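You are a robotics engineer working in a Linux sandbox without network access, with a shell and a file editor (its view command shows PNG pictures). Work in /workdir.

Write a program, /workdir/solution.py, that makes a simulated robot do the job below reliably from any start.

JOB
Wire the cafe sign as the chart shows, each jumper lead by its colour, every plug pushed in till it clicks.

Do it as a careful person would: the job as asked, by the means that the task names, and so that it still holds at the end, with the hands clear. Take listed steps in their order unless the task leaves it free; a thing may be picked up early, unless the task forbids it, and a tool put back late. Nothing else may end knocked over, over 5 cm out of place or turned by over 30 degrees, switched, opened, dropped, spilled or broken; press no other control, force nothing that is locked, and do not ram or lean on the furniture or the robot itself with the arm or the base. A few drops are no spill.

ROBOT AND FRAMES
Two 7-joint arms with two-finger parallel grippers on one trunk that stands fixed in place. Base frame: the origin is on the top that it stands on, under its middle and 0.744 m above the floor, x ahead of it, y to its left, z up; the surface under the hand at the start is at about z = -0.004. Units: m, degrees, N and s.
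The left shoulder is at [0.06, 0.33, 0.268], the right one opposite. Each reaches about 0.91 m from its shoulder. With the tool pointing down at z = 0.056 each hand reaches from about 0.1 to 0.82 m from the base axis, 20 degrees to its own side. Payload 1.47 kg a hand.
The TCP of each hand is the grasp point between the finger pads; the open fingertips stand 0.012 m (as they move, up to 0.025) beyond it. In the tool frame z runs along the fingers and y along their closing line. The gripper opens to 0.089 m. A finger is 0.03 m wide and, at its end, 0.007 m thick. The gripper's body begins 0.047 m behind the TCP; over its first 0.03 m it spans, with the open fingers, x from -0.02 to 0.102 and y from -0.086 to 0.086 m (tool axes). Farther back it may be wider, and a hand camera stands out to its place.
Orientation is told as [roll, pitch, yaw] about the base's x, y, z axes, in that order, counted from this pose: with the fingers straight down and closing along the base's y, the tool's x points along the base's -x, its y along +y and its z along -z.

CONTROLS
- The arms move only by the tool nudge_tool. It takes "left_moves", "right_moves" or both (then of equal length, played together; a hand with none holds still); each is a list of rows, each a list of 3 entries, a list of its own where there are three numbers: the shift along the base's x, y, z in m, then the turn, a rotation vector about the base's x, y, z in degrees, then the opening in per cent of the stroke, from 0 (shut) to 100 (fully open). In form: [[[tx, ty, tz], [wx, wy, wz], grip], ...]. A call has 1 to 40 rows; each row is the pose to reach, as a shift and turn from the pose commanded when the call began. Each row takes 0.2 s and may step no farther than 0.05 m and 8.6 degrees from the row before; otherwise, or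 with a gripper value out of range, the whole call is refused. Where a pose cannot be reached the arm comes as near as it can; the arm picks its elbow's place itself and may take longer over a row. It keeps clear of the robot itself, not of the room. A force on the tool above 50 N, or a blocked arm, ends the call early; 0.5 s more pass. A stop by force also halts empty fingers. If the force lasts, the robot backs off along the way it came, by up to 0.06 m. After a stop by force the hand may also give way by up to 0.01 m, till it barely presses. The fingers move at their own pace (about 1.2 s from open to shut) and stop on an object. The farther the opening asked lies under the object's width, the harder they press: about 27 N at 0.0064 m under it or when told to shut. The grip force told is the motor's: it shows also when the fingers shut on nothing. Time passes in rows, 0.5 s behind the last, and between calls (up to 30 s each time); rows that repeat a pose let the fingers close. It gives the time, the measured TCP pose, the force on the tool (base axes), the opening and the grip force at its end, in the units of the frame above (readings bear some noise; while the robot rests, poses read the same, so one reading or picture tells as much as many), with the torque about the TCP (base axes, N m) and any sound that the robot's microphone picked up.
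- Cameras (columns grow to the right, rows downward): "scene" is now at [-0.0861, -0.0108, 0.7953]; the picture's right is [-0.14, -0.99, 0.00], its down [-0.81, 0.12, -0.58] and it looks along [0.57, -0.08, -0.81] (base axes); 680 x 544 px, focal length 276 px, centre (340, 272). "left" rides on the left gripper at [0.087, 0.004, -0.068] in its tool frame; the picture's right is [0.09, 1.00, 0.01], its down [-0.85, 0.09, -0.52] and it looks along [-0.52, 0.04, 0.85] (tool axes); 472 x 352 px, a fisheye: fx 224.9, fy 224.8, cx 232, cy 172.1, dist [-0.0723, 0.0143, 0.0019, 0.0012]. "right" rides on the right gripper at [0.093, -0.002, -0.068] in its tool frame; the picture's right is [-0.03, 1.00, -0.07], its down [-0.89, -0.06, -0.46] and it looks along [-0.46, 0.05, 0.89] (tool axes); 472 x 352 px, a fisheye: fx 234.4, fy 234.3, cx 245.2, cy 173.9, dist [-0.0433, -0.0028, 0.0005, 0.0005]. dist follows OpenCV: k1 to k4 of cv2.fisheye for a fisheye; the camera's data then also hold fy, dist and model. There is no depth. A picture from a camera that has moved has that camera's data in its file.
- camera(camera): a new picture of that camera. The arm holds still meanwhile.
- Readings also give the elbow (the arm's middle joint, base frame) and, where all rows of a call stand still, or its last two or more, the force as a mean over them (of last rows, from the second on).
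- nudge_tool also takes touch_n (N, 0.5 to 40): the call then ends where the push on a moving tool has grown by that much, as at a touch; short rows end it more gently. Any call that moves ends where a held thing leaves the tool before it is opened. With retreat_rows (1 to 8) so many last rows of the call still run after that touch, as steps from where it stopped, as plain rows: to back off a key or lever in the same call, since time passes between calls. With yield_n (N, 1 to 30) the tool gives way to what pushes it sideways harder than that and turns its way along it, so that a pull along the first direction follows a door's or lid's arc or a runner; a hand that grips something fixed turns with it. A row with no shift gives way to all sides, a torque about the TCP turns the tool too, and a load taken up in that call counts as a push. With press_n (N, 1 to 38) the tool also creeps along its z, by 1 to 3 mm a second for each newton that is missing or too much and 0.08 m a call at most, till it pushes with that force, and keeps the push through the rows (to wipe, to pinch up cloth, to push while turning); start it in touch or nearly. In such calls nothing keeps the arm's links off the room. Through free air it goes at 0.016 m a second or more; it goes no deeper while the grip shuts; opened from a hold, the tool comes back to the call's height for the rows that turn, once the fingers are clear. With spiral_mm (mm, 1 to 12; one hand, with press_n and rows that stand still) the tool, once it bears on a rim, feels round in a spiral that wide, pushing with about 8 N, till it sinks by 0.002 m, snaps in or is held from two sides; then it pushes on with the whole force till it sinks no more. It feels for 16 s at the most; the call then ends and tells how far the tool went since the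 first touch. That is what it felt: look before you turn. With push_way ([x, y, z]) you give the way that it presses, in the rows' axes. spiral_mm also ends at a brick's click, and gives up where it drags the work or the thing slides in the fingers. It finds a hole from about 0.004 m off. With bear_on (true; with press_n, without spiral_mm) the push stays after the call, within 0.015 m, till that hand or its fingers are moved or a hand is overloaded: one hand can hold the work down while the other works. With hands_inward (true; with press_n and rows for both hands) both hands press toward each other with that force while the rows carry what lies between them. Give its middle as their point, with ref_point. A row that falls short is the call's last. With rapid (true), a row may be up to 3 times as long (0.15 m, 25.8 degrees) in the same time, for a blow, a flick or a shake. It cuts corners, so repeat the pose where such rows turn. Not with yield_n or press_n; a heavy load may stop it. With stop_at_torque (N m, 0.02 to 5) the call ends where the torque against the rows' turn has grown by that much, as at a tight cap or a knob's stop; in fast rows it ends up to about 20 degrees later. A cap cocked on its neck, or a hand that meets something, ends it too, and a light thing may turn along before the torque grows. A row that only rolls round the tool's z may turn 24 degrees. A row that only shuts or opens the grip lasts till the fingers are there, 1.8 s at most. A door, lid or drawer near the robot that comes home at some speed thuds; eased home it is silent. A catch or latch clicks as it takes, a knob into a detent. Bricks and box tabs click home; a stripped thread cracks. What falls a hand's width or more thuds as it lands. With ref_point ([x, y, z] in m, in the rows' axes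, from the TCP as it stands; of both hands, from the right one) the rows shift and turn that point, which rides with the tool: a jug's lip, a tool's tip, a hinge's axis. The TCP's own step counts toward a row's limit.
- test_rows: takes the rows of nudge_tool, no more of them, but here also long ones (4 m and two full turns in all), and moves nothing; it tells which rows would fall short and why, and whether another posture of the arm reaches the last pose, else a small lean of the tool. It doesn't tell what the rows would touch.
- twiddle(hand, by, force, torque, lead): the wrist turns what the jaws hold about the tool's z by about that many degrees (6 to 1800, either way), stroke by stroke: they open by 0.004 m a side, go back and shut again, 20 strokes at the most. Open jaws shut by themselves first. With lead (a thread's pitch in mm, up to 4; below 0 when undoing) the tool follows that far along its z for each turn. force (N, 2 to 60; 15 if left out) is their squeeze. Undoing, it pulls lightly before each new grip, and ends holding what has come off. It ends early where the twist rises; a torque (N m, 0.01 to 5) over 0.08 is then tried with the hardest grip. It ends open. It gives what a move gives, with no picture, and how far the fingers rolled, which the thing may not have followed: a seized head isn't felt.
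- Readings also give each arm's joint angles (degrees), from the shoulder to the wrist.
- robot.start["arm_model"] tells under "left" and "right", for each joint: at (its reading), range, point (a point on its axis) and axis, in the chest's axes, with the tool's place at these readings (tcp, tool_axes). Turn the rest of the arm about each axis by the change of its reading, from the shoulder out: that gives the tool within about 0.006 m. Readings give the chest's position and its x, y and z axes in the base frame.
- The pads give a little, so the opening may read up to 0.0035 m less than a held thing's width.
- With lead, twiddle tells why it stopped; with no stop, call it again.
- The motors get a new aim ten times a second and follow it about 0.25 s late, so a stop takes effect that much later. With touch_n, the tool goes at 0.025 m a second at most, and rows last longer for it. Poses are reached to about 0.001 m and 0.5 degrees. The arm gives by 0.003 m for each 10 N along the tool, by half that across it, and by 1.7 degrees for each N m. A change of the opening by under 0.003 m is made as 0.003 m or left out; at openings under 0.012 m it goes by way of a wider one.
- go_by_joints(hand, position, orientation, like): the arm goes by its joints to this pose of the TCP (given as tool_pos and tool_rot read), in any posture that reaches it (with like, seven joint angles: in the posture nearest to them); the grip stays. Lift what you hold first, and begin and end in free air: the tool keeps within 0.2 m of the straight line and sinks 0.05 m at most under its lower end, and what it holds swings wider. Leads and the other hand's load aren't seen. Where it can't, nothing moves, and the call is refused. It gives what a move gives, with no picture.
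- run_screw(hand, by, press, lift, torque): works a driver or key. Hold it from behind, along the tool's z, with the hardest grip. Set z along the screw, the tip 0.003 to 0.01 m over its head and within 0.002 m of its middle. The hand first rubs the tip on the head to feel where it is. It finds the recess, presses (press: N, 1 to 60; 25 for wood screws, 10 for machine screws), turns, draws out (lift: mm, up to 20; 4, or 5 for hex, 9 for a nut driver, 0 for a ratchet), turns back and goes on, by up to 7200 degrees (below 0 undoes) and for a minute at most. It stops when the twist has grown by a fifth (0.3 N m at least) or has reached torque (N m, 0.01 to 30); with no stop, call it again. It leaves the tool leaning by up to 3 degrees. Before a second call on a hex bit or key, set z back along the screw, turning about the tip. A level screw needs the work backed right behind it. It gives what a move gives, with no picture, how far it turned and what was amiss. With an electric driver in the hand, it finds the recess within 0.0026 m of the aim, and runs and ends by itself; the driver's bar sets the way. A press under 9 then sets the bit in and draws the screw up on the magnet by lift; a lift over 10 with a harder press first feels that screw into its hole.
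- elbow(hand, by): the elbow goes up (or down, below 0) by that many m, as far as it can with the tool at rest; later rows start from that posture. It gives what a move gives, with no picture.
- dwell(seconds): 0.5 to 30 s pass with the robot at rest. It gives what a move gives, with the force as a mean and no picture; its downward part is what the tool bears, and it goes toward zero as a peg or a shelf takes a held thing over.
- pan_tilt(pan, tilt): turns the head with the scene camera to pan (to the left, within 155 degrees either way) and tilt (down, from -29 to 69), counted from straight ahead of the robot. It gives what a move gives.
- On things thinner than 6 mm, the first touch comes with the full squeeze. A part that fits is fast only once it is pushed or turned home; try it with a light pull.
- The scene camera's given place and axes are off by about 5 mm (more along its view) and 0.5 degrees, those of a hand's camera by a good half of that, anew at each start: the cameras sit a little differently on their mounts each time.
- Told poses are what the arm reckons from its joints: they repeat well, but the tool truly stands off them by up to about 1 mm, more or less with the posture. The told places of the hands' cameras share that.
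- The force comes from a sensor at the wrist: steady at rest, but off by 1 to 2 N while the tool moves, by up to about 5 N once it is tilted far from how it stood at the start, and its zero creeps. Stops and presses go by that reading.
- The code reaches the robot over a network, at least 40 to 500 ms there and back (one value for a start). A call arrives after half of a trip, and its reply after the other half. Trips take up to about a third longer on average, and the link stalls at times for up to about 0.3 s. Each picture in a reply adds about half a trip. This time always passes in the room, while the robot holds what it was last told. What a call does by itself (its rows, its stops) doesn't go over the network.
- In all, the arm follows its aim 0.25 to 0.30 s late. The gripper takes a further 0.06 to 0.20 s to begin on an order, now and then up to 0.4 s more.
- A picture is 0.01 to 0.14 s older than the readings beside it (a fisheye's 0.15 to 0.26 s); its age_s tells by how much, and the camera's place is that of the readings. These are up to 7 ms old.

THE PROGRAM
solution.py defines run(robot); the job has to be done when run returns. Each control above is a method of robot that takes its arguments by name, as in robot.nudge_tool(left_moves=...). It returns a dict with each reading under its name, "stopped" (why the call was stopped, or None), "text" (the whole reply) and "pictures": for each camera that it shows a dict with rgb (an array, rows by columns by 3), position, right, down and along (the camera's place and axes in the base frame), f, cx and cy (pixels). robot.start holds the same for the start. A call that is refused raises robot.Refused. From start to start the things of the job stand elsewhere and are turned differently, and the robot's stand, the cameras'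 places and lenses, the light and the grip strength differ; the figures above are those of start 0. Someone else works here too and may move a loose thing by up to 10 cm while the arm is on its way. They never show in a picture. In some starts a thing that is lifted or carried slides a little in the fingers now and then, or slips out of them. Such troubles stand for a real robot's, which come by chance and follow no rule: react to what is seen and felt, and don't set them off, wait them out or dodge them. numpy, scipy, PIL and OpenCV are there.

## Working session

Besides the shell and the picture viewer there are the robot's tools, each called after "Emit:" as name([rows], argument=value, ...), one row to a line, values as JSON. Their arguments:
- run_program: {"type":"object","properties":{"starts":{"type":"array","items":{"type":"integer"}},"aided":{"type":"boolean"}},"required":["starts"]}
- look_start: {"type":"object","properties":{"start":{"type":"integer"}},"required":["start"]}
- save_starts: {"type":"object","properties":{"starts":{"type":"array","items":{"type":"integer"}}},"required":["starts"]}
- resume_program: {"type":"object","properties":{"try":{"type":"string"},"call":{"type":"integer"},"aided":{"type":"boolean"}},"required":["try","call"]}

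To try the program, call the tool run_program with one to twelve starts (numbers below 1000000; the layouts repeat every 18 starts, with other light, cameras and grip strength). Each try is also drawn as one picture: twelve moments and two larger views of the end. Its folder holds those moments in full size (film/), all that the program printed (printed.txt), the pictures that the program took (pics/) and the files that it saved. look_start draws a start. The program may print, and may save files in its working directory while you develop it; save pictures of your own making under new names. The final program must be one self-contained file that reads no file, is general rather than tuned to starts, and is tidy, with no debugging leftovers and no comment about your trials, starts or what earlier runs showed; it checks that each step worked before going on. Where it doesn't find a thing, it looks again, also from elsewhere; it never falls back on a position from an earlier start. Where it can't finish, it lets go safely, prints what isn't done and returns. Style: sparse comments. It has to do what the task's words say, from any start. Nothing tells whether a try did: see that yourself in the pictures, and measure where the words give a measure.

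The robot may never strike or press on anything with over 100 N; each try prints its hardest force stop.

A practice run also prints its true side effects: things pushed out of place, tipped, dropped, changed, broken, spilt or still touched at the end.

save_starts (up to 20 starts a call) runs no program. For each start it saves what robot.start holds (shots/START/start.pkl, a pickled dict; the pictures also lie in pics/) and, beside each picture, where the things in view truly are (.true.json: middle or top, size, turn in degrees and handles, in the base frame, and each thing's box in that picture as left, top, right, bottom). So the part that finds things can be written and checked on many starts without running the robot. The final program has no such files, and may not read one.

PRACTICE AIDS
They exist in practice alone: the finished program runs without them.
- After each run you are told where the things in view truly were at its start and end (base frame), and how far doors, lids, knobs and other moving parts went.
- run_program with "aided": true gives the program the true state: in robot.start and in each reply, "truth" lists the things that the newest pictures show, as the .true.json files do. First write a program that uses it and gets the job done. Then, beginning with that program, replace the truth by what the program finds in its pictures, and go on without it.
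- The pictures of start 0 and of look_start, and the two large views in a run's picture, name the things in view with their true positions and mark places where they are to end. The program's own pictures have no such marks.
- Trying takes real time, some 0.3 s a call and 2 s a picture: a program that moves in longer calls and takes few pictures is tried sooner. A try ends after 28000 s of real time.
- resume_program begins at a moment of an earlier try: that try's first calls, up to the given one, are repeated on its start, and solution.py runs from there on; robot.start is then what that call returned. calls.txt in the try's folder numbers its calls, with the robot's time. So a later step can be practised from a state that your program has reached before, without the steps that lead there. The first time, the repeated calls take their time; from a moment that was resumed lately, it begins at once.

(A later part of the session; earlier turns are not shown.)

Emit:
run_program(starts=[5400,5401,5405,5406,5409,5415,5416,5417,7208,7212])

```text
start 5400: the program ran to its end; ended at 1177 s after 663 calls; force stops 0; side effects: none; picture: runs/027_start5400/film.png
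truly, at the start (base frame, m): red jumper lead middle [0.431, -0.412, 0.003]; red jumper plug middle [0.553, -0.383, 0.007], turned 114.0 degrees; red jumper plug middle [0.343, -0.374, 0.007], turned 13.0 degrees; yellow jumper lead middle [0.513, 0.329, 0.003]; yellow jumper plug middle [0.635, 0.301, 0.007], turned 74.0 degrees; yellow jumper plug middle [0.4, 0.375, 0.007], turned 62.0 degrees; green jumper lead middle [0.442, -0.482, 0.003]; green jumper plug middle [0.561, -0.504, 0.007], turned 71.0 degrees; green jumper plug middle [0.32, -0.467, 0.007], turned 74.0 degrees; blue jumper lead middle [0.481, 0.236, 0.003]; blue jumper plug middle [0.602, 0.267, 0.007], turned 104.0 degrees; blue jumper plug middle [0.36, 0.229, 0.007], turned 83.0 degrees; white jumper lead middle [0.42, -0.32, 0.003]; white jumper plug middle [0.547, -0.337, 0.007], turned 74.0 degrees; white jumper plug middle [0.299, -0.311, 0.007], turned 105.0 degrees; wiring chart middle [0.17, 0.002, 0.129], turned 91.0 degrees
truly, at the end (base frame, m): red jumper lead middle [0.582, -0.146, 0.117]; red jumper plug middle [0.555, -0.184, 0.054], turned 28.0 degrees; red jumper plug middle [0.578, -0.104, 0.054], turned -1.0 degrees; yellow jumper lead middle [0.528, -0.118, 0.106]; yellow jumper plug middle [0.478, -0.175, 0.055], turned 0.0 degrees; yellow jumper plug middle [0.578, -0.06, 0.055], turned -52.0 degrees; green jumper lead middle [0.529, -0.046, 0.119]; green jumper plug middle [0.577, -0.021, 0.055], turned 74.0 degrees; green jumper plug middle [0.478, -0.09, 0.055], turned 165.0 degrees; blue jumper lead middle [0.529, -0.004, 0.112]; blue jumper plug middle [0.577, 0.017, 0.055], turned 112.0 degrees; blue jumper plug middle [0.476, -0.003, 0.055], turned 149.0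 degrees; white jumper lead middle [0.508, 0.053, 0.108]; white jumper plug middle [0.476, 0.082, 0.055], turned -120.0 degrees; white jumper plug middle [0.577, 0.055, 0.055], turned -30.0 degrees; black parts tray middle [0.434, -0.399, 0.003], turned 87.0 degrees
survey: the left arm was stopped: stopped (left hand): the arm was blocked (upper arm on something outside); the commanded pose is now the measured one

start 5401: the program ran to its end; ended at 985 s after 630 calls; force stops 0; side effects: none; picture: runs/027_start5401/film.png
truly, at the start (base frame, m): red jumper lead middle [0.465, -0.393, -0.001]; red jumper plug middle [0.588, -0.348, 0.003], turned 124.0 degrees; red jumper plug middle [0.341, -0.408, 0.003], turned 112.0 degrees; yellow jumper lead middle [0.422, 0.359, -0.001]; yellow jumper plug middle [0.546, 0.371, 0.003], turned 85.0 degrees; yellow jumper plug middle [0.305, 0.38, 0.003], turned 71.0 degrees; green jumper lead middle [0.5, -0.428, -0.001]; green jumper plug middle [0.613, -0.413, 0.003], turned 91.0 degrees; green jumper plug middle [0.39, -0.46, 0.003], turned 106.0 degrees; blue jumper lead middle [0.404, 0.274, -0.001]; blue jumper plug middle [0.531, 0.29, 0.003], turned 111.0 degrees; blue jumper plug middle [0.29, 0.276, 0.003], turned 123.0 degrees; white jumper lead middle [0.462, -0.312, -0.001]; white jumper plug middle [0.583, -0.296, 0.003], turned 72.0 degrees; white jumper plug middle [0.341, -0.342, 0.003], turned 98.0 degrees; cafe sign board middle [0.484, -0.034, 0.016], turned 96.0 degrees
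truly, at the end (base frame, m): red jumper lead middle [0.549, -0.133, 0.114]; red jumper plug middle [0.548, -0.17, 0.053], turned -18.0 degrees; red jumper plug middle [0.564, -0.086, 0.052], turned 29.0 degrees; yellow jumper lead middle [0.507, -0.101, 0.102]; yellow jumper plug middle [0.47, -0.168, 0.052], turned -60.0 degrees; yellow jumper plug middle [0.559, -0.04, 0.052], turned -30.0 degrees; green jumper lead middle [0.506, -0.029, 0.106]; green jumper plug middle [0.555, -0.001, 0.052], turned 60.0 degrees; green jumper plug middle [0.46, -0.081, 0.052], turned 150.0 degrees; blue jumper lead middle [0.502, 0.028, 0.113]; blue jumper plug middle [0.55, 0.037, 0.053], turned 75.0 degrees; blue jumper plug middle [0.45, 0.007, 0.052], turned 150.0 degrees; white jumper lead middle [0.502, 0.086, 0.122]; white jumper plug middle [0.441, 0.094, 0.053], turned 13.0 degrees; white jumper plug middle [0.546, 0.075, 0.053], turned -120.0 degrees; black parts tray middle [0.464, -0.385, -0.001], turned 100.0 degrees

start 5405: the program ran to its end; ended at 1186 s after 638 calls; force stops 0; side effects: none; picture: runs/027_start5405/film.png
truly, at the start (base frame, m): red jumper lead middle [0.379, -0.396, 0.006]; red jumper plug middle [0.507, -0.405, 0.009], turned 82.0 degrees; red jumper plug middle [0.259, -0.416, 0.009], turned 135.0 degrees; yellow jumper lead middle [0.463, 0.362, 0.005]; yellow jumper plug middle [0.578, 0.33, 0.009], turned 68.0 degrees; yellow jumper plug middle [0.358, 0.303, 0.009], turned 153.0 degrees; green jumper lead middle [0.391, -0.496, 0.005]; green jumper plug middle [0.507, -0.458, 0.009], turned 104.0 degrees; green jumper plug middle [0.283, -0.524, 0.009], turned 130.0 degrees; blue jumper lead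 middle [0.467, 0.243, 0.005]; blue jumper plug middle [0.589, 0.262, 0.009], turned 93.0 degrees; blue jumper plug middle [0.352, 0.251, 0.009], turned 59.0 degrees; white jumper lead middle [0.389, -0.367, 0.005]; white jumper plug middle [0.511, -0.378, 0.009], turned 74.0 degrees; white jumper plug middle [0.264, -0.383, 0.009], turned 99.0 degrees; cafe sign board middle [0.458, -0.058, 0.023], turned 89.0 degrees
truly, at the end (base frame, m): red jumper lead middle [0.506, -0.164, 0.114]; red jumper plug middle [0.505, -0.204, 0.061], turned -61.0 degrees; red jumper plug middle [0.532, -0.121, 0.06], turned -1.0 degrees; yellow jumper lead middle [0.479, -0.137, 0.114]; yellow jumper plug middle [0.533, -0.075, 0.06], turned 134.0 degrees; yellow jumper plug middle [0.425, -0.192, 0.06], turned 166.0 degrees; green jumper lead middle [0.473, -0.064, 0.108]; green jumper plug middle [0.428, -0.102, 0.06], turned -88.0 degrees; green jumper plug middle [0.534, -0.035, 0.06], turned -49.0 degrees; blue jumper lead middle [0.491, 0.008, 0.116]; blue jumper plug middle [0.535, 0.005, 0.059], turned 60.0 degrees; blue jumper plug middle [0.429, -0.012, 0.06], turned 150.0 degrees; white jumper lead middle [0.494, 0.058, 0.128]; white jumper plug middle [0.432, 0.078, 0.06], turned -30.0 degrees; white jumper plug middle [0.537, 0.044, 0.06], turned -120.0 degrees; black parts tray middle [0.401, -0.422, 0.006], turned 99.0 degrees
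blue: the plug sits badly in the fingers

start 5406: the program ran to its end; ended at 2271 s after 1037 calls; force stops 0; side effects: none; picture: runs/027_start5406/film.png
truly, at the start (base frame, m): red jumper lead middle [0.471, -0.278, 0.003]; red jumper plug middle [0.589, -0.236, 0.007], turned 111.0 degrees; red jumper plug middle [0.359, -0.269, 0.007], turned 57.0 degrees; yellow jumper lead middle [0.432, 0.533, 0.003]; yellow jumper plug middle [0.523, 0.484, 0.007], turned 22.0 degrees; yellow jumper plug middle [0.308, 0.526, 0.007], turned 95.0 degrees; green jumper lead middle [0.515, -0.298, 0.003]; green jumper plug middle [0.632, -0.297, 0.007], turned 75.0 degrees; green jumper plug middle [0.413, -0.365, 0.007], turned 151.0 degrees; blue jumper lead middle [0.385, 0.431, 0.004]; blue jumper plug middle [0.508, 0.431, 0.007], turned 115.0 degrees; blue jumper plug middle [0.296, 0.504, 0.007], turned 58.0 degrees; white jumper lead middle [0.516, -0.216, 0.003]; white jumper plug middle [0.636, -0.169, 0.007], turned 127.0 degrees; white jumper plug middle [0.392, -0.237, 0.007], turned 75.0 degrees; black parts tray middle [0.502, -0.272, 0.004], turned 96.0 degrees
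truly, at the end (base frame, m): red jumper lead middle [0.503, 0.011, 0.12]; red jumper plug middle [0.491, -0.023, 0.057], turned -59.0 degrees; red jumper plug middle [0.514, 0.06, 0.057], turned 23.0 degrees; yellow jumper lead middle [0.466, 0.042, 0.115]; yellow jumper plug middle [0.513, 0.107, 0.057], turned 120.0 degrees; yellow jumper plug middle [0.413, -0.015, 0.058], turned 169.0 degrees; green jumper lead middle [0.471, -0.155, 0.016]; green jumper plug middle [0.56, -0.189, 0.011], turned 162.0 degrees; green jumper plug middle [0.354, -0.187, 0.007], turned -161.0 degrees; blue jumper lead middle [0.468, 0.162, 0.108]; blue jumper plug middle [0.511, 0.185, 0.057], turned 105.0 degrees; blue jumper plug middle [0.408, 0.163, 0.057], turned 149.0 degrees; white jumper lead middle [0.445, 0.221, 0.118]; white jumper plug middle [0.51, 0.225, 0.057], turned 135.0 degrees; white jumper plug middle [0.406, 0.251, 0.057], turned 75.0 degrees; beige parts tray middle [0.405, 0.481, 0.004], turned 81.0 degrees
survey: the chart can't be read
green: no way to the sockets
green: the fingers have caught more than the plug
green: no way to the sockets
green: no way to the sockets
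green: no way to the sockets
green: no way to the sockets
green: the fingers have caught more than the plug
green: the fingers have caught more than the plug
green: no way to the sockets
green: no way to the sockets
green: no way to the sockets
green: no way to the sockets
green: no way to the sockets
green: no way to the sockets
green: no way to the sockets
Not done: the green lead isn't in LETTER A.
Not done: the green lead isn't in FLASHER 2.

start 5409: the program ran to its end; ended at 1168 s after 657 calls; force stops 0; side effects: none; picture: runs/027_start5409/film.png
truly, at the start (base frame, m): red jumper lead middle [0.476, -0.279, 0.004]; red jumper plug middle [0.59, -0.242, 0.007], turned 82.0 degrees; red jumper plug middle [0.362, -0.33, 0.007], turned 106.0 degrees; yellow jumper lead middle [0.352, 0.499, 0.004]; yellow jumper plug middle [0.476, 0.497, 0.007], turned 102.0 degrees; yellow jumper plug middle [0.225, 0.475, 0.007], turned 113.0 degrees; green jumper lead middle [0.476, -0.314, 0.005]; green jumper plug middle [0.594, -0.359, 0.007], turned 81.0 degrees; green jumper plug middle [0.35, -0.297, 0.007], turned 101.0 degrees; blue jumper lead middle [0.362, 0.395, 0.004]; blue jumper plug middle [0.485, 0.411, 0.007], turned 108.0 degrees; blue jumper plug middle [0.245, 0.416, 0.007], turned 68.0 degrees; white jumper lead middle [0.453, -0.202, 0.004]; white jumper plug middle [0.577, -0.166, 0.008], turned 96.0 degrees; white jumper plug middle [0.336, -0.19, 0.007], turned 83.0 degrees; wiring chart middle [0.203, 0.038, 0.13], turned 99.0 degrees
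truly, at the end (base frame, m): red jumper lead middle [0.513, 0.0, 0.117]; red jumper plug middle [0.511, -0.03, 0.056], turned -60.0 degrees; red jumper plug middle [0.523, 0.054, 0.056], turned 59.0 degrees; yellow jumper lead middle [0.466, 0.04, 0.108]; yellow jumper plug middle [0.517, 0.098, 0.057], turned 149.0 degrees; yellow jumper plug middle [0.433, -0.032, 0.056], turned 149.0 degrees; green jumper lead middle [0.466, 0.101, 0.119]; green jumper plug middle [0.511, 0.136, 0.057], turned 74.0 degrees; green jumper plug middle [0.42, 0.055, 0.056], turned 119.0 degrees; blue jumper lead middle [0.459, 0.156, 0.116]; blue jumper plug middle [0.506, 0.174, 0.057], turned 101.0 degrees; blue jumper plug middle [0.407, 0.141, 0.057], turned 150.0 degrees; white jumper lead middle [0.433, 0.208, 0.117]; white jumper plug middle [0.395, 0.227, 0.056], turned -85.0 degrees; white jumper plug middle [0.5, 0.212, 0.057], turned -30.0 degrees; beige parts tray middle [0.362, 0.476, 0.004], turned 92.0 degrees

start 5415: the program ran to its end; ended at 1104 s after 658 calls; force stops 0; side effects: none; picture: runs/027_start5415/film.png
truly, at the start (base frame, m): red jumper lead middle [0.435, -0.444, -0.002]; red jumper plug middle [0.559, -0.456, 0.002], turned 90.0 degrees; red jumper plug middle [0.346, -0.38, 0.002], turned 28.0 degrees; yellow jumper lead middle [0.434, 0.356, -0.002]; yellow jumper plug middle [0.555, 0.336, 0.002], turned 71.0 degrees; yellow jumper plug middle [0.311, 0.324, 0.002], turned 126.0 degrees; green jumper lead middle [0.439, -0.482, -0.002]; green jumper plug middle [0.566, -0.496, 0.002], turned 86.0 degrees; green jumper plug middle [0.339, -0.429, 0.002], turned 28.0 degrees; blue jumper lead middle [0.47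, 0.274, -0.002]; blue jumper plug middle [0.592, 0.261, 0.002], turned 65.0 degrees; blue jumper plug middle [0.343, 0.269, 0.002], turned 81.0 degrees; white jumper lead middle [0.46, -0.346, -0.002]; white jumper plug middle [0.58, -0.379, 0.002], turned 73.0 degrees; white jumper plug middle [0.354, -0.292, 0.002], turned 52.0 degrees; wiring chart middle [0.161, -0.034, 0.124], turned 90.0 degrees
truly, at the end (base frame, m): red jumper lead middle [0.552, -0.125, 0.116]; red jumper plug middle [0.54, -0.17, 0.048], turned 14.0 degrees; red jumper plug middle [0.568, -0.093, 0.048], turned -1.0 degrees; yellow jumper lead middle [0.525, -0.111, 0.103]; yellow jumper plug middle [0.571, -0.05, 0.049], turned 116.0 degrees; yellow jumper plug middle [0.466, -0.155, 0.049], turned 180.0 degrees; green jumper lead middle [0.533, -0.039, 0.114]; green jumper plug middle [0.472, -0.071, 0.049], turned -16.0 degrees; green jumper plug middle [0.574, -0.012, 0.049], turned -105.0 degrees; blue jumper lead middle [0.531, 0.018, 0.111]; blue jumper plug middle [0.477, 0.012, 0.049], turned -30.0 degrees; blue jumper plug middle [0.577, 0.025, 0.049], turned -74.0 degrees; white jumper lead middle [0.525, 0.069, 0.111]; white jumper plug middle [0.483, 0.096, 0.048], turned -94.0 degrees; white jumper plug middle [0.58, 0.063, 0.05], turned -120.0 degrees; black parts tray middle [0.454, -0.404, -0.002], turned 80.0 degrees

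start 5416: the program ran to its end; ended at 1423 s after 684 calls; force stops 0; side effects: none; picture: runs/027_start5416/film.png
truly, at the start (base frame, m): red jumper lead middle [0.351, -0.465, 0.001]; red jumper plug middle [0.462, -0.505, 0.005], turned 51.0 degrees; red jumper plug middle [0.226, -0.45, 0.005], turned 81.0 degrees; yellow jumper lead middle [0.477, 0.275, 0.001]; yellow jumper plug middle [0.592, 0.304, 0.005], turned 130.0 degrees; yellow jumper plug middle [0.375, 0.302, 0.005], turned 86.0 degrees; green jumper lead middle [0.336, -0.493, 0.001]; green jumper plug middle [0.44, -0.524, 0.005], turned 57.0 degrees; green jumper plug middle [0.215, -0.496, 0.005], turned 86.0 degrees; blue jumper lead middle [0.5, 0.219, 0.001]; blue jumper plug middle [0.605, 0.184, 0.005], turned 52.0 degrees; blue jumper plug middle [0.379, 0.19, 0.005], turned 111.0 degrees; white jumper lead middle [0.38, -0.389, 0.001]; white jumper plug middle [0.493, -0.426, 0.005], turned 36.0 degrees; white jumper plug middle [0.257, -0.372, 0.005], turned 83.0 degrees; cafe sign board middle [0.455, -0.122, 0.017], turned 75.0 degrees
truly, at the end (base frame, m): red jumper lead middle [0.481, -0.226, 0.121]; red jumper plug middle [0.465, -0.268, 0.053], turned 14.0 degrees; red jumper plug middle [0.508, -0.197, 0.053], turned -1.0 degrees; yellow jumper lead middle [0.458, -0.201, 0.094]; yellow jumper plug middle [0.52, -0.155, 0.053], turned 76.0 degrees; yellow jumper plug middle [0.393, -0.238, 0.053], turned 137.0 degrees; green jumper lead middle [0.478, -0.143, 0.11]; green jumper plug middle [0.416, -0.155, 0.053], turned -45.0 degrees; green jumper plug middle [0.531, -0.117, 0.053], turned -121.0 degrees; blue jumper lead middle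 [0.497, -0.077, 0.11]; blue jumper plug middle [0.541, -0.081, 0.054], turned 60.0 degrees; blue jumper plug middle [0.439, -0.072, 0.054], turned 135.0 degrees; white jumper lead middle [0.486, -0.027, 0.113]; white jumper plug middle [0.462, 0.01, 0.053], turned -66.0 degrees; white jumper plug middle [0.55, -0.044, 0.053], turned -30.0 degrees; black parts tray middle [0.359, -0.457, 0.001], turned 77.0 degrees
green: the plug sits badly in the fingers
blue: the plug sits badly in the fingers

start 5417: the program ran to its end; ended at 1078 s after 606 calls; force stops 0; side effects: none; picture: runs/027_start5417/film.png
truly, at the start (base frame, m): red jumper lead middle [0.458, -0.404, 0.005]; red jumper plug middle [0.574, -0.368, 0.009], turned 111.0 degrees; red jumper plug middle [0.369, -0.38, 0.009], turned 30.0 degrees; yellow jumper lead middle [0.432, 0.37, 0.005]; yellow jumper plug middle [0.556, 0.383, 0.009], turned 106.0 degrees; yellow jumper plug middle [0.354, 0.439, 0.009], turned 23.0 degrees; green jumper lead middle [0.474, -0.39, 0.01]; green jumper plug middle [0.555, -0.433, 0.01], turned 24.0 degrees; green jumper plug middle [0.362, -0.435, 0.01], turned 130.0 degrees; blue jumper lead middle [0.439, 0.341, 0.005]; blue jumper plug middle [0.565, 0.338, 0.009], turned 75.0 degrees; blue jumper plug middle [0.317, 0.313, 0.009], turned 124.0 degrees; white jumper lead middle [0.443, -0.343, 0.005]; white jumper plug middle [0.564, -0.316, 0.009], turned 132.0 degrees; white jumper plug middle [0.327, -0.305, 0.009], turned 79.0 degrees; cafe sign board middle [0.487, -0.009, 0.022], turned 85.0 degrees
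truly, at the end (base frame, m): red jumper lead middle [0.556, -0.122, 0.119]; red jumper plug middle [0.525, -0.156, 0.059], turned 13.0 degrees; red jumper plug middle [0.556, -0.076, 0.059], turned 0.0 degrees; yellow jumper lead middle [0.508, -0.091, 0.112]; yellow jumper plug middle [0.56, -0.03, 0.06], turned 74.0 degrees; yellow jumper plug middle [0.447, -0.14, 0.059], turned 154.0 degrees; green jumper lead middle [0.516, -0.017, 0.122]; green jumper plug middle [0.563, 0.01, 0.06], turned 74.0 degrees; green jumper plug middle [0.454, -0.051, 0.059], turned 165.0 degrees; blue jumper lead middle [0.517, 0.034, 0.115]; blue jumper plug middle [0.566, 0.049, 0.06], turned 60.0 degrees; blue jumper plug middle [0.461, 0.038, 0.059], turned 135.0 degrees; white jumper lead middle [0.528, 0.113, 0.126]; white jumper plug middle [0.468, 0.126, 0.059], turned -30.0 degrees; white jumper plug middle [0.569, 0.088, 0.059], turned -120.0 degrees; black parts tray middle [0.462, -0.36, 0.006], turned 90.0 degrees

start 7208: the program ran to its end; ended at 1040 s after 655 calls; force stops 0; side effects: none; picture: runs/027_start7208/film.png
truly, at the start (base frame, m): red jumper lead middle [0.432, -0.318, 0.004]; red jumper plug middle [0.54, -0.26, 0.007], turned 108.0 degrees; red jumper plug middle [0.324, -0.379, 0.007], turned 115.0 degrees; yellow jumper lead middle [0.33, 0.456, 0.004]; yellow jumper plug middle [0.438, 0.476, 0.007], turned 77.0 degrees; yellow jumper plug middle [0.22, 0.404, 0.007], turned 112.0 degrees; green jumper lead middle [0.459, -0.335, 0.004]; green jumper plug middle [0.569, -0.323, 0.007], turned 81.0 degrees; green jumper plug middle [0.363, -0.412, 0.007], turned 138.0 degrees; blue jumper lead middle [0.352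, 0.354, 0.004]; blue jumper plug middle [0.472, 0.37, 0.007], turned 109.0 degrees; blue jumper plug middle [0.229, 0.353, 0.007], turned 85.0 degrees; white jumper lead middle [0.455, -0.231, 0.004]; white jumper plug middle [0.574, -0.228, 0.007], turned 79.0 degrees; white jumper plug middle [0.334, -0.246, 0.007], turned 82.0 degrees; black parts tray middle [0.451, -0.298, 0.004], turned 104.0 degrees
truly, at the end (base frame, m): red jumper lead middle [0.517, 0.009, 0.117]; red jumper plug middle [0.518, -0.034, 0.057], turned -34.0 degrees; red jumper plug middle [0.528, 0.05, 0.056], turned 21.0 degrees; yellow jumper lead middle [0.482, 0.025, 0.114]; yellow jumper plug middle [0.521, 0.095, 0.057], turned 121.0 degrees; yellow jumper plug middle [0.44, -0.037, 0.057], turned 175.0 degrees; green jumper lead middle [0.475, 0.089, 0.119]; green jumper plug middle [0.425, 0.049, 0.057], turned -31.0 degrees; green jumper plug middle [0.515, 0.133, 0.057], turned -105.0 degrees; blue jumper lead middle [0.461, 0.142, 0.111]; blue jumper plug middle [0.508, 0.172, 0.057], turned 165.0 degrees; blue jumper plug middle [0.411, 0.135, 0.056], turned 150.0 degrees; white jumper lead middle [0.461, 0.22, 0.125]; white jumper plug middle [0.396, 0.221, 0.057], turned -15.0 degrees; white jumper plug middle [0.501, 0.209, 0.056], turned -120.0 degrees; beige parts tray middle [0.328, 0.434, 0.004], turned 96.0 degrees
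blue: the plug sits badly in the fingers
blue: the plug sits badly in the fingers

start 7212: the program ran to its end; ended at 1078 s after 644 calls; force stops 0; side effects: none; picture: runs/027_start7212/film.png
truly, at the start (base frame, m): red jumper lead middle [0.482, -0.393, 0.003]; red jumper plug middle [0.605, -0.411, 0.007], turned 70.0 degrees; red jumper plug middle [0.355, -0.392, 0.007], turned 89.0 degrees; yellow jumper lead middle [0.446, 0.348, 0.003]; yellow jumper plug middle [0.568, 0.378, 0.007], turned 104.0 degrees; yellow jumper plug middle [0.332, 0.364, 0.007], turned 64.0 degrees; green jumper lead middle [0.513, -0.455, 0.003]; green jumper plug middle [0.626, -0.435, 0.007], turned 75.0 degrees; green jumper plug middle [0.399, -0.498, 0.007], turned 101.0 degrees; blue jumper lead middle [0.442, 0.272, 0.003]; blue jumper plug middle [0.568, 0.286, 0.007], turned 95.0 degrees; blue jumper plug middle [0.324, 0.289, 0.007], turned 61.0 degrees; white jumper lead middle [0.476, -0.319, 0.003]; white jumper plug middle [0.601, -0.329, 0.007], turned 82.0 degrees; white jumper plug middle [0.366, -0.366, 0.007], turned 150.0 degrees; black parts tray middle [0.478, -0.407, 0.004], turned 97.0 degrees
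truly, at the end (base frame, m): red jumper lead middle [0.515, -0.145, 0.118]; red jumper plug middle [0.533, -0.111, 0.054], turned 113.0 degrees; red jumper plug middle [0.517, -0.191, 0.054], turned -177.0 degrees; yellow jumper lead middle [0.489, -0.134, 0.111]; yellow jumper plug middle [0.528, -0.069, 0.053], turned 112.0 degrees; yellow jumper plug middle [0.442, -0.189, 0.054], turned 180.0 degrees; green jumper lead middle [0.48, -0.059, 0.119]; green jumper plug middle [0.525, -0.032, 0.053], turned 74.0 degrees; green jumper plug middle [0.434, -0.106, 0.053], turned 165.0 degrees; blue jumper lead middle [0.477, -0.008, 0.115]; blue jumper plug middle [0.521, 0.005, 0.054], turned 109.0 degrees; blue jumper plug middle [0.426, -0.024, 0.054], turned 150.0 degrees; white jumper lead middle [0.457, 0.038, 0.117]; white jumper plug middle [0.418, 0.059, 0.054], turned -77.0 degrees; white jumper plug middle [0.518, 0.042, 0.054], turned -86.0 degrees; black parts tray middle [0.478, -0.407, 0.004], turned 97.0 degrees
```

```bash
cd /workdir && cat src/e_arm.py src/f_rig.py
```

```text
# ---------------------------------------------------------------- the arms

def spin(axis, angles):
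    k = np.cross(np.eye(3), axis)
    return np.eye(3) + np.sin(angles)[:, None, None] * k + (1 - np.cos(angles))[:, None, None] * (k @ k)


def twists(axes):
    """For a chain of square axes, the angle at each between its two neighbours."""
    before, at, after = axes[..., :-2, :], axes[..., 1:-1, :], axes[..., 2:, :]
    return np.arctan2(dot(np.cross(before, after), at), dot(before, after))


def gaps(a, radii_a, b, radii_b):
    """The least gap between two sets of balls."""
    square = dot(a, a)[..., :, None] + dot(b, b)[..., None, :] - 2 * a @ np.swapaxes(b, -1, -2)
    return (np.sqrt(np.maximum(square, 0)) - radii_a[:, None] - radii_b).min((-1, -2))


class Arm:
    """One arm's joints and bulk."""

    def __init__(self, hand, start):
        model = start["arm_model"][hand]
        chest, frame = np.array(start["chest position"]), np.array(start["chest axes"])
        self.mirror = -SIDE[hand]
        self.zero = np.radians(model["at"])
        self.low, self.high = np.radians(model["range"]).T
        self.low[[0, 5]] = 0  # beyond this the shoulder's housing swings in toward the chart, and the wrist flips
        self.points = chest + np.array(model["point"]) @ frame
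        self.axes = unit(np.array(model["axis"]) @ frame)
        self.tcp = chest + np.array(model["tcp"]) @ frame
        self.tool = (np.array(model["tool_axes"]) @ frame).T
        view = View(start["pictures"][hand])
        place, axes = told_pose(start, hand)
        self.eye, self.sight = (view.eye - place) @ axes, axes.T @ view.axes
        self._shape_links()
        self._shape_hand()

    def _shape_links(self):
        a = self.axes * self.mirror
        shoulder, elbow, wrist, flange = self.points[[1, 3, 5, 6]]
        capsules = [
            (0, shoulder - 0.2 * UP, shoulder, 0.06, 4),
            (1, shoulder + 0.08 * a[1], shoulder + 0.08 * a[1] + 0.13 * a[2], 0.05, 3),
            (1, shoulder + 0.025 * a[1] + 0.115 * a[2], shoulder - 0.01 * a[1] + 0.11 * a[2], 0.056, 2),
            (2, shoulder + 0.17 * a[2], elbow, 0.053, 3),
            (3, elbow - 0.065 * a[3], wrist - 0.28 * a[4] - 0.07 * a[3], 0.052, 3),
            (3, wrist - 0.27 * a[4], wrist - 0.16 * a[4], 0.053, 3),
            (4, wrist - 0.12 * a[4] - 0.03 * a[5], wrist - 0.07 * a[5], 0.043, 3),
            (5, wrist - 0.02 * a[5], (wrist + flange) / 2 - 0.04 * a[6], 0.045, 2),
            (5, flange - 0.11 * a[6], flange - 0.02 * a[6], 0.042, 3)]
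        self.link = np.concatenate([[link] * n for link, _, _, _, n in capsules])
        self.balls = np.concatenate([np.linspace(p, q, n) for _, p, q, _, n in capsules])
        self.radii = np.concatenate([[r] * n for _, _, _, r, n in capsules])

    def _shape_hand(self):
        camera = self.eye - 0.012 * self.sight[:, 2]
        balls = [(*camera, 0.019), (*(camera + (0.03, 0, -0.125)) / 2, 0.012), (0, 0, -0.145, 0.04),
                 (-0.046, 0, -0.093, 0.018), (-0.046, 0, -0.11, 0.018), (0, 0, -0.005, 0.016)]
        for s in (-1, 1):
            balls += [(0, s * 0.02, -0.08, 0.033), (0, s * 0.015, -0.11, 0.038),
                      (0, s * 0.03, -0.025, 0.018), (0, s * 0.047, -0.05, 0.018)]
        self.hand_balls, self.hand_radii = np.array(balls)[:, :3], np.array(balls)[:, 3]
        self.link = np.concatenate([self.link, [6] * len(balls)])
        self.balls = np.vstack([self.balls, self.tcp + self.hand_balls @ self.tool.T])
        self.radii = np.concatenate([self.radii, self.hand_radii])

    def frames(self, q):
        """Each link's turn and shift from the model's posture, for rows of joint angles."""
        q = np.atleast_2d(q)
        turns, shifts = [np.broadcast_to(np.eye(3), (len(q), 3, 3))], [np.zeros((len(q), 3))]
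        for point, axis, angles in zip(self.points, self.axes, (q - self.zero).T):
            turns.append(turns[-1] @ spin(axis, angles))
            shifts.append(shifts[-1] + (turns[-2] - turns[-1]) @ point)
        return np.stack(turns[1:], 1), np.stack(shifts[1:], 1)

    def pose(self, q):
        turns, shifts = self.frames(q)
        return turns[:, 6] @ self.tcp + shifts[:, 6], turns[:, 6] @ self.tool

    def bulk(self, q):
        turns, shifts = self.frames(q)
        return np.einsum("nmij,mj->nmi", turns[:, self.link], self.balls) + shifts[:, self.link]

    def jacobian(self, q):
        turns, shifts = self.frames(q)
        point = turns[:, 6:] @ self.tcp + shifts[:, 6:]
        axes = np.einsum("nkij,kj->nki", turns, self.axes)
        points = np.einsum("nkij,kj->nki", turns, self.points) + shifts
        return np.swapaxes(np.concatenate([np.cross(axes, point - points), axes], -1), 1, 2)

    def follow(self, q, poses):
        """The joint angles that the least motion from each row of q gives along these poses."""
        trail = []
        for place, axes in poses:
            for _ in range(2):
                here, frame = self.pose(q)
                miss = np.hstack([place - here, turn_vector(axes @ np.swapaxes(frame, 1, 2))])
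                j = self.jacobian(q)
                across = np.swapaxes(j, 1, 2)
                q = q + (across @ np.linalg.solve(j @ across + 1e-5 * np.eye(6), miss[..., None]))[..., 0]
            trail.append(q)
        return np.array(trail)

    def agility(self, q):
        """How far rows of joint angles are from a posture in which the tool loses a way to move."""
        j = self.jacobian(q) * np.repeat([1, 0.3], 3)[:, None]
        return np.sqrt(np.abs(np.linalg.eigvalsh(j @ np.swapaxes(j, 1, 2))[:, 0]))

    def viewpoint(self, target, distance, azimuth, tilt):
        """The tool's pose from which its camera sees the target clear of the fingers, along a line with this tilt."""
        line = self.sight @ unit([0, -0.3, 1])
        axes = tool_axes(azimuth, tilt - np.arctan2(line[0], line[2]))
        return target - axes @ (self.eye + distance * line), axes

    def _axes_at(self, place, axes, swivel, roll):
        """The joints' axes for a swivel of the elbow and a roll of the wrist about the tool."""
        a = self.axes * self.mirror
        shoulder, elbow, wrist = self.points[[1, 3, 5]]
        upper, fore, z = elbow - shoulder, wrist - elbow, axes[:, 2]
        a6 = np.cos(roll)[..., None] * axes[:, 0] + np.sin(roll)[..., None] * axes[:, 1]
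        back = wrist - self.tcp
        span = place + (back @ a[6]) * z + (back @ np.cross(a[5], a[6])) * np.cross(a6, z) - shoulder
        reach, way = norm(span), unit(span)
        level = unit(np.cross(way, UP))
        a4 = np.cos(swivel)[..., None] * level + np.sin(swivel)[..., None] * np.cross(way, level)

        def limb(this, other, axis, sign):
            cosine = (this @ this + reach ** 2 - other @ other) / (2 * norm(this) * reach)
            angle = np.arccos(np.where(abs(cosine) < 1, cosine, np.nan)) + np.arccos(unit(this) @ axis)
            return np.cos(angle)[..., None] * way + sign * np.sin(angle)[..., None] * np.cross(a4, way)

        return limb(upper, fore, a[2], 1), -self.mirror * a4, limb(fore, upper, a[4], -1), a6

    def postures(self, place, axes):
        """Joint angles, spread over all postures with the elbow up or out, that give this pose."""
        step = np.radians(10)
        swivel, roll = np.meshgrid(np.arange(-12, 13) * step, np.arange(37) * step, indexing="ij")
        skew = dot(*self._axes_at(place, axes, swivel, roll)[2:])
        roots = []
        for i, j in ((1, 0), (0, 1)):
            here, there = skew[:25 - i, :37 - j], skew[i:, j:]
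            hit = np.nonzero(here * there < 0)
            part = step * here[hit] / (here[hit] - there[hit])
            roots.append([swivel[hit] + i * part, roll[hit] + j * part])
        a3, a4, a5, a6 = self._axes_at(place, axes, *np.hstack(roots))
        ahead = heading(0)
        model = twists(np.vstack([ahead, self.axes * self.mirror, self.tool[:, 0]]))
        found = []
        for flip in (1, -1):
            chain = np.broadcast_arrays(ahead, UP, flip * unit(np.cross(UP, a3)), a3, a4, a5, a6, axes[:, 2], axes[:, 0])
            found.append(wrap(self.zero + self.mirror * (twists(np.stack(chain, 1)) - model)))
        q = np.vstack(found)
        return q[np.all((q > self.low + 0.06) & (q < self.high - 0.06), 1)]


def told_pose(reply, hand):
    angles = Rotation.from_euler("xyz", reply[hand + "_tool_rot"], degrees=True)
    return np.array(reply[hand + "_tool_pos"], float), angles.as_matrix() @ TOOL_DOWN



PARKED = np.radians([45, -28, -65, 112, -24, 84, -10])


def in_step(ways, stride=0.03, swing=0.12, parts=None):
    """Each hand's way through its poses in short steps, without the first; the hands keep in step."""
    steps = {hand: [] for hand in ways}
    for legs in zip(*(zip(way, way[1:]) for way in ways.values())):
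        moves = [(p, q - p, a, turn_vector(b @ a.T)) for (p, a), (q, b) in legs]
        n = parts or int(np.ceil(max(max(norm(shift) / stride, norm(twist) / swing, 1) for _, shift, _, twist in moves)))
        for hand, (place, shift, axes, twist) in zip(ways, moves):
            steps[hand] += [(place + shift * k / n, turn(twist * k / n) @ axes) for k in range(1, n + 1)]
    return steps


def between(poses, *limits, **options):
    return in_step({None: poses}, *limits, **options)[None]


def shortfall(value, enough):
    return np.maximum(1 - value / enough, 0) ** 2


class Rig:
    """The robot, and its ways around what stands near it."""

    def __init__(self, robot):
        self.robot, self.state, self.clicked = robot, dict(robot.start), False
        self.arms = {hand: Arm(hand, robot.start) for hand in HANDS}
        self.opening = {hand: self.state[hand + "_opening"] for hand in HANDS}
        self.mount = {camera: np.zeros(6) for camera in (*HANDS, "scene")}
        self.cast = {camera: np.ones(3) for camera in self.mount}
        self.table, self.tall, self.low, self.arches = 0.0, [], [], []

    def furnish(self, sign, chart, wired=()):
        """Notes what the arms have to keep clear of: the work, the head's mast, the wall behind and the table's ends."""
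        self.table = sign.origin[2] - SIGN_HEIGHT * sign.scale
        room = [((-0.09, 0, 0.45), (0.07, 0.07, 0.45)), ((-1.16, 0, 0), (1, 2, 2)),
                ((0, 1.84, 0), (2, 1, 2)), ((0, -1.84, 0), (2, 1, 2))]
        self.tall = chart.boxes() + [(np.array(centre), np.eye(3), np.array(half)) for centre, half in room]
        self.low = sign.boxes() + [((self.table - 0.5) * UP, np.eye(3), np.array([2, 2, 0.5]))]
        self.arches = []
        for ends in wired:
            a, b = map(sign.socket, ends)
            self.arches.append(((a + b) / 2, turn(bearing(b - a) * UP), np.array([norm(b - a) / 2 + 0.006, 0.006, 0.11])))

    def call(self, control, **arguments):
        reply = getattr(self.robot, control)(**arguments)
        self.state.update(reply)
        self.clicked |= any(sound in str(reply.get("heard")) for sound in ("snap", "click"))
        return reply

    def pose(self, hand):
        return told_pose(self.state, hand)

    def joints(self, hand):
        return np.radians(self.state[hand + "_joint angles"])

    def force(self, hand):
        return np.array(self.state[hand + "_contact_force"], float)

    def look(self, camera):
        view = View(self.call("camera", camera=camera)["pictures"][camera])
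        view.rgb /= self.cast[camera]
        return view.remount(self.mount[camera])

    def room(self, hand, q):
        """The room to spare between an arm and what stands still, for rows of joint angles."""
        arm = self.arms[hand]
        balls, radii, link = arm.bulk(q), arm.radii, arm.link
        room = [(box_distance(balls, box) - radii - margin)[:, link > 0].min(1)
                for boxes, margin in ((self.tall, 0.03), (self.low + self.arches, np.where(link < 6, 0.03, 0.003)))
                for box in boxes]
        for near, far, margin in ((link <= 1, link >= 4, 0.015), (link == 2, link >= 5, 0.015), (link == 3, link == 6, 0)):
            room.append(gaps(balls[:, near], radii[near], balls[:, far], radii[far]) - margin)
        return np.min(room, 0)

    def apart(self, hand, q, other_q):
        arm, other = self.arms[hand], self.arms[OTHER[hand]]
        return gaps(arm.bulk(q), arm.radii, other.bulk(other_q), other.radii)

    def leeway(self, hand, q, other_q):
        return np.minimum(self.room(hand, q), self.apart(hand, q, other_q) - 0.04)

    def strain(self, hand, q):
        """How awkward rows of joint angles are to work in, with the other arm parked."""
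        arm = self.arms[hand]
        room, agility = self.leeway(hand, q, PARKED), arm.agility(q)
        spare = np.minimum(q - arm.low, arm.high - q).min(1)
        cost = 3 * shortfall(room, 0.015) + 6 * shortfall(agility, 0.12) + 2 * shortfall(spare, 0.4)
        return np.where((room > 0) & (agility > 0.035) & (spare > 0.1), cost, np.inf)

    def entries(self, hand, poses):
        """The costs of working along these poses and the postures at the first to do it from, the easiest first."""
        arm = self.arms[hand]
        q = arm.postures(*poses[-1])
        cost = self.strain(hand, q) if len(q) else np.zeros(0)
        q, cost = q[np.isfinite(cost)], cost[np.isfinite(cost)]
        if len(q) and len(poses) > 1:
            some = slice(None, None, 1 + len(q) // 24)
            trail = arm.follow(q[some], between(poses[::-1], 0.04, 0.16))
            strains = self.strain(hand, trail.reshape(-1, 7)).reshape(len(trail), -1)
            q, cost = trail[-1], cost[some] + strains.max(0) / 2
        cost = cost + 0.08 * norm(q - self.joints(hand))
        return [(cost[k], q[k]) for k in np.argsort(cost) if np.isfinite(cost[k])]

    def can_glide(self, ways):
        """Whether the hands can go through these poses from where they are."""
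        steps = in_step({hand: [self.pose(hand)] * 2 + way for hand, way in ways.items()})
        trails = {hand: self.joints(hand)[None] for hand in HANDS}
        spare = []
        for hand, poses in steps.items():
            arm = self.arms[hand]
            q = trails[hand] = arm.follow(trails[hand], poses)[:, 0]
            spare += [self.room(hand, q), arm.agility(q) - 0.04, np.minimum(q - arm.low, arm.high - q).min(1) - 0.06,
                      -norm(arm.pose(q)[0] - [place for place, _ in poses])]
        spare.append(self.apart("left", trails["left"], trails["right"]) - 0.015)
        return all(values.min() > min(values[0], 0) - 0.002 for values in spare)

    def _open_way(self, hand, a, b, height, lean):
        q = np.linspace(a, b, int(np.abs(b - a).max() / 0.06) + 2)
        place, axes = self.arms[hand].pose(q)
        if place[:, 2].min() < min(height, place[[0, -1], 2].min() - 0.01):
            return False
        if axes[:, 2, 2].max() > max(-np.cos(lean), axes[[0, -1], 2, 2].max() + 0.05):
            return False
        room = self.leeway(hand, q, self.joints(OTHER[hand]))
        return room.min() > min(0.01, room[[0, -1]].min() - 0.003)

    def route(self, hand, goal, height, lean):
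        """Postures on a free way to the goal, with the tool above a height and leaning little."""
        arm, ends = self.arms[hand], np.array([self.joints(hand), goal])
        if self._open_way(hand, *ends, height, lean):
            return ends
        places = [place + (height + up) * UP for place in np.linspace(*arm.pose(ends)[0] * (1, 1, 0), 3) for up in (0.05, 0.14)]
        vias = np.vstack([arm.postures(place, tool_axes(azimuth, 0))[::4] for azimuth in np.radians(range(0, 360, 45))
                          for place in places + [np.array([0.42, SIDE[hand] * 0.3, max(height + 0.05, 0.38)])]])
        nodes = np.vstack([ends, vias[self.leeway(hand, vias, self.joints(OTHER[hand])) > 0.015]])
        lengths = 1 + norm(nodes[:, None] - nodes) ** 1.5
        for _ in range(500):
            onward, path = dijkstra(lengths, indices=1, return_predecessors=True)[1], [0]
            while onward[path[-1]] >= 0:
                path.append(onward[path[-1]])
            blocked = [leg for leg in zip(path, path[1:]) if not self._open_way(hand, *nodes[list(leg)], height, lean)]
            if not blocked:
                break
            for a, b in blocked:
                lengths[a, b] = lengths[b, a] = np.inf
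        if blocked or path[-1] != 1:
            raise Trouble(f"the {hand} arm finds no free way")
        return nodes[path]

    def travel(self, hand, goal, height=0.2, lean=1.5):
        corners = self.route(hand, goal, self.table + height, lean)
        for a, b in zip(corners, corners[1:]):
            for q in np.linspace(a, b, int(np.ceil(np.abs(b - a).max() / 0.7 - 0.15)) + 1)[1:]:
                places, axes = self.arms[hand].pose(np.linspace(self.joints(hand), q, 5)[1:])
                angles = Rotation.from_matrix(axes[-1] @ TOOL_DOWN).as_euler("xyz", degrees=True)
                try:
                    stopped = self.call("go_by_joints", hand=hand, position=places[-1].tolist(),
                                        orientation=angles.tolist(), like=np.degrees(q).tolist())["stopped"]
                except self.robot.Refused:
                    stopped = self.glide({hand: list(zip(places, axes))})
                if stopped:
                    raise Trouble(f"the {hand} arm was stopped: {stopped}")

    def nudge(self, steps, **options):
        """Moves the hands through poses that lie a row apart."""
        for hand, poses in steps.items():
            place, axes = self.pose(hand)
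            grip = float(np.clip(100 * self.opening[hand] / STROKE, 0, 100))
            options[hand + "_moves"] = [[(p - place).tolist(), np.degrees(turn_vector(a @ axes.T)).tolist(), grip]
                                        for p, a in poses]
        return self.call("nudge_tool", **options)

    def shift(self, hand, by, stride=0.03, rest=0, **options):
        place, axes = self.pose(hand)
        steps = between([(place, axes), (place + by, axes)], stride)
        return self.nudge({hand: steps + steps[-1:] * rest}, **options)

    def glide(self, ways, stride=0.03):
        """Moves the hands through free air along straight lines."""
        steps = in_step({hand: [self.pose(hand), *way] for hand, way in ways.items()}, stride)
        for first in range(0, max(map(len, steps.values()), default=0), 40):
            part = {hand: poses[first:first + 40] for hand, poses in steps.items()}
            reply = self.nudge(part)
            if reply["stopped"] or any(norm(self.pose(hand)[0] - part[hand][-1][0]) > 0.012 for hand in part):
                raise Trouble(reply["stopped"] or "a hand fell short")

    def grip(self, hand, opening):
        self.opening[hand] = opening
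        self.nudge({hand: [self.pose(hand)] * 3})
        return self.state[hand + "_opening"]

    def park(self, *hands):
        """Gets these arms out of the way; tells whether any had to move."""
        out = [hand for hand in hands if np.abs(self.joints(hand) - PARKED).max() > 0.15]
        for hand in out:
            self.travel(hand, PARKED)
        return bool(out)

    def look_at(self, hand, target, distance, azimuth, tilt, play=20):
        """A picture of the target along about this line of sight (degrees), if the camera can get there."""
        self.park(OTHER[hand])
        lines = np.radians(list(itertools.product((azimuth - play, azimuth, azimuth + play), (tilt - 4, tilt + 4))))
        ways = [way for line in lines for way in self.entries(hand, [self.arms[hand].viewpoint(target, distance, *line)])]
        if not ways:
            return None
        self.travel(hand, min(ways, key=lambda way: way[0])[1])
        self.call("dwell", seconds=0.5)
        return self.look(hand)
```

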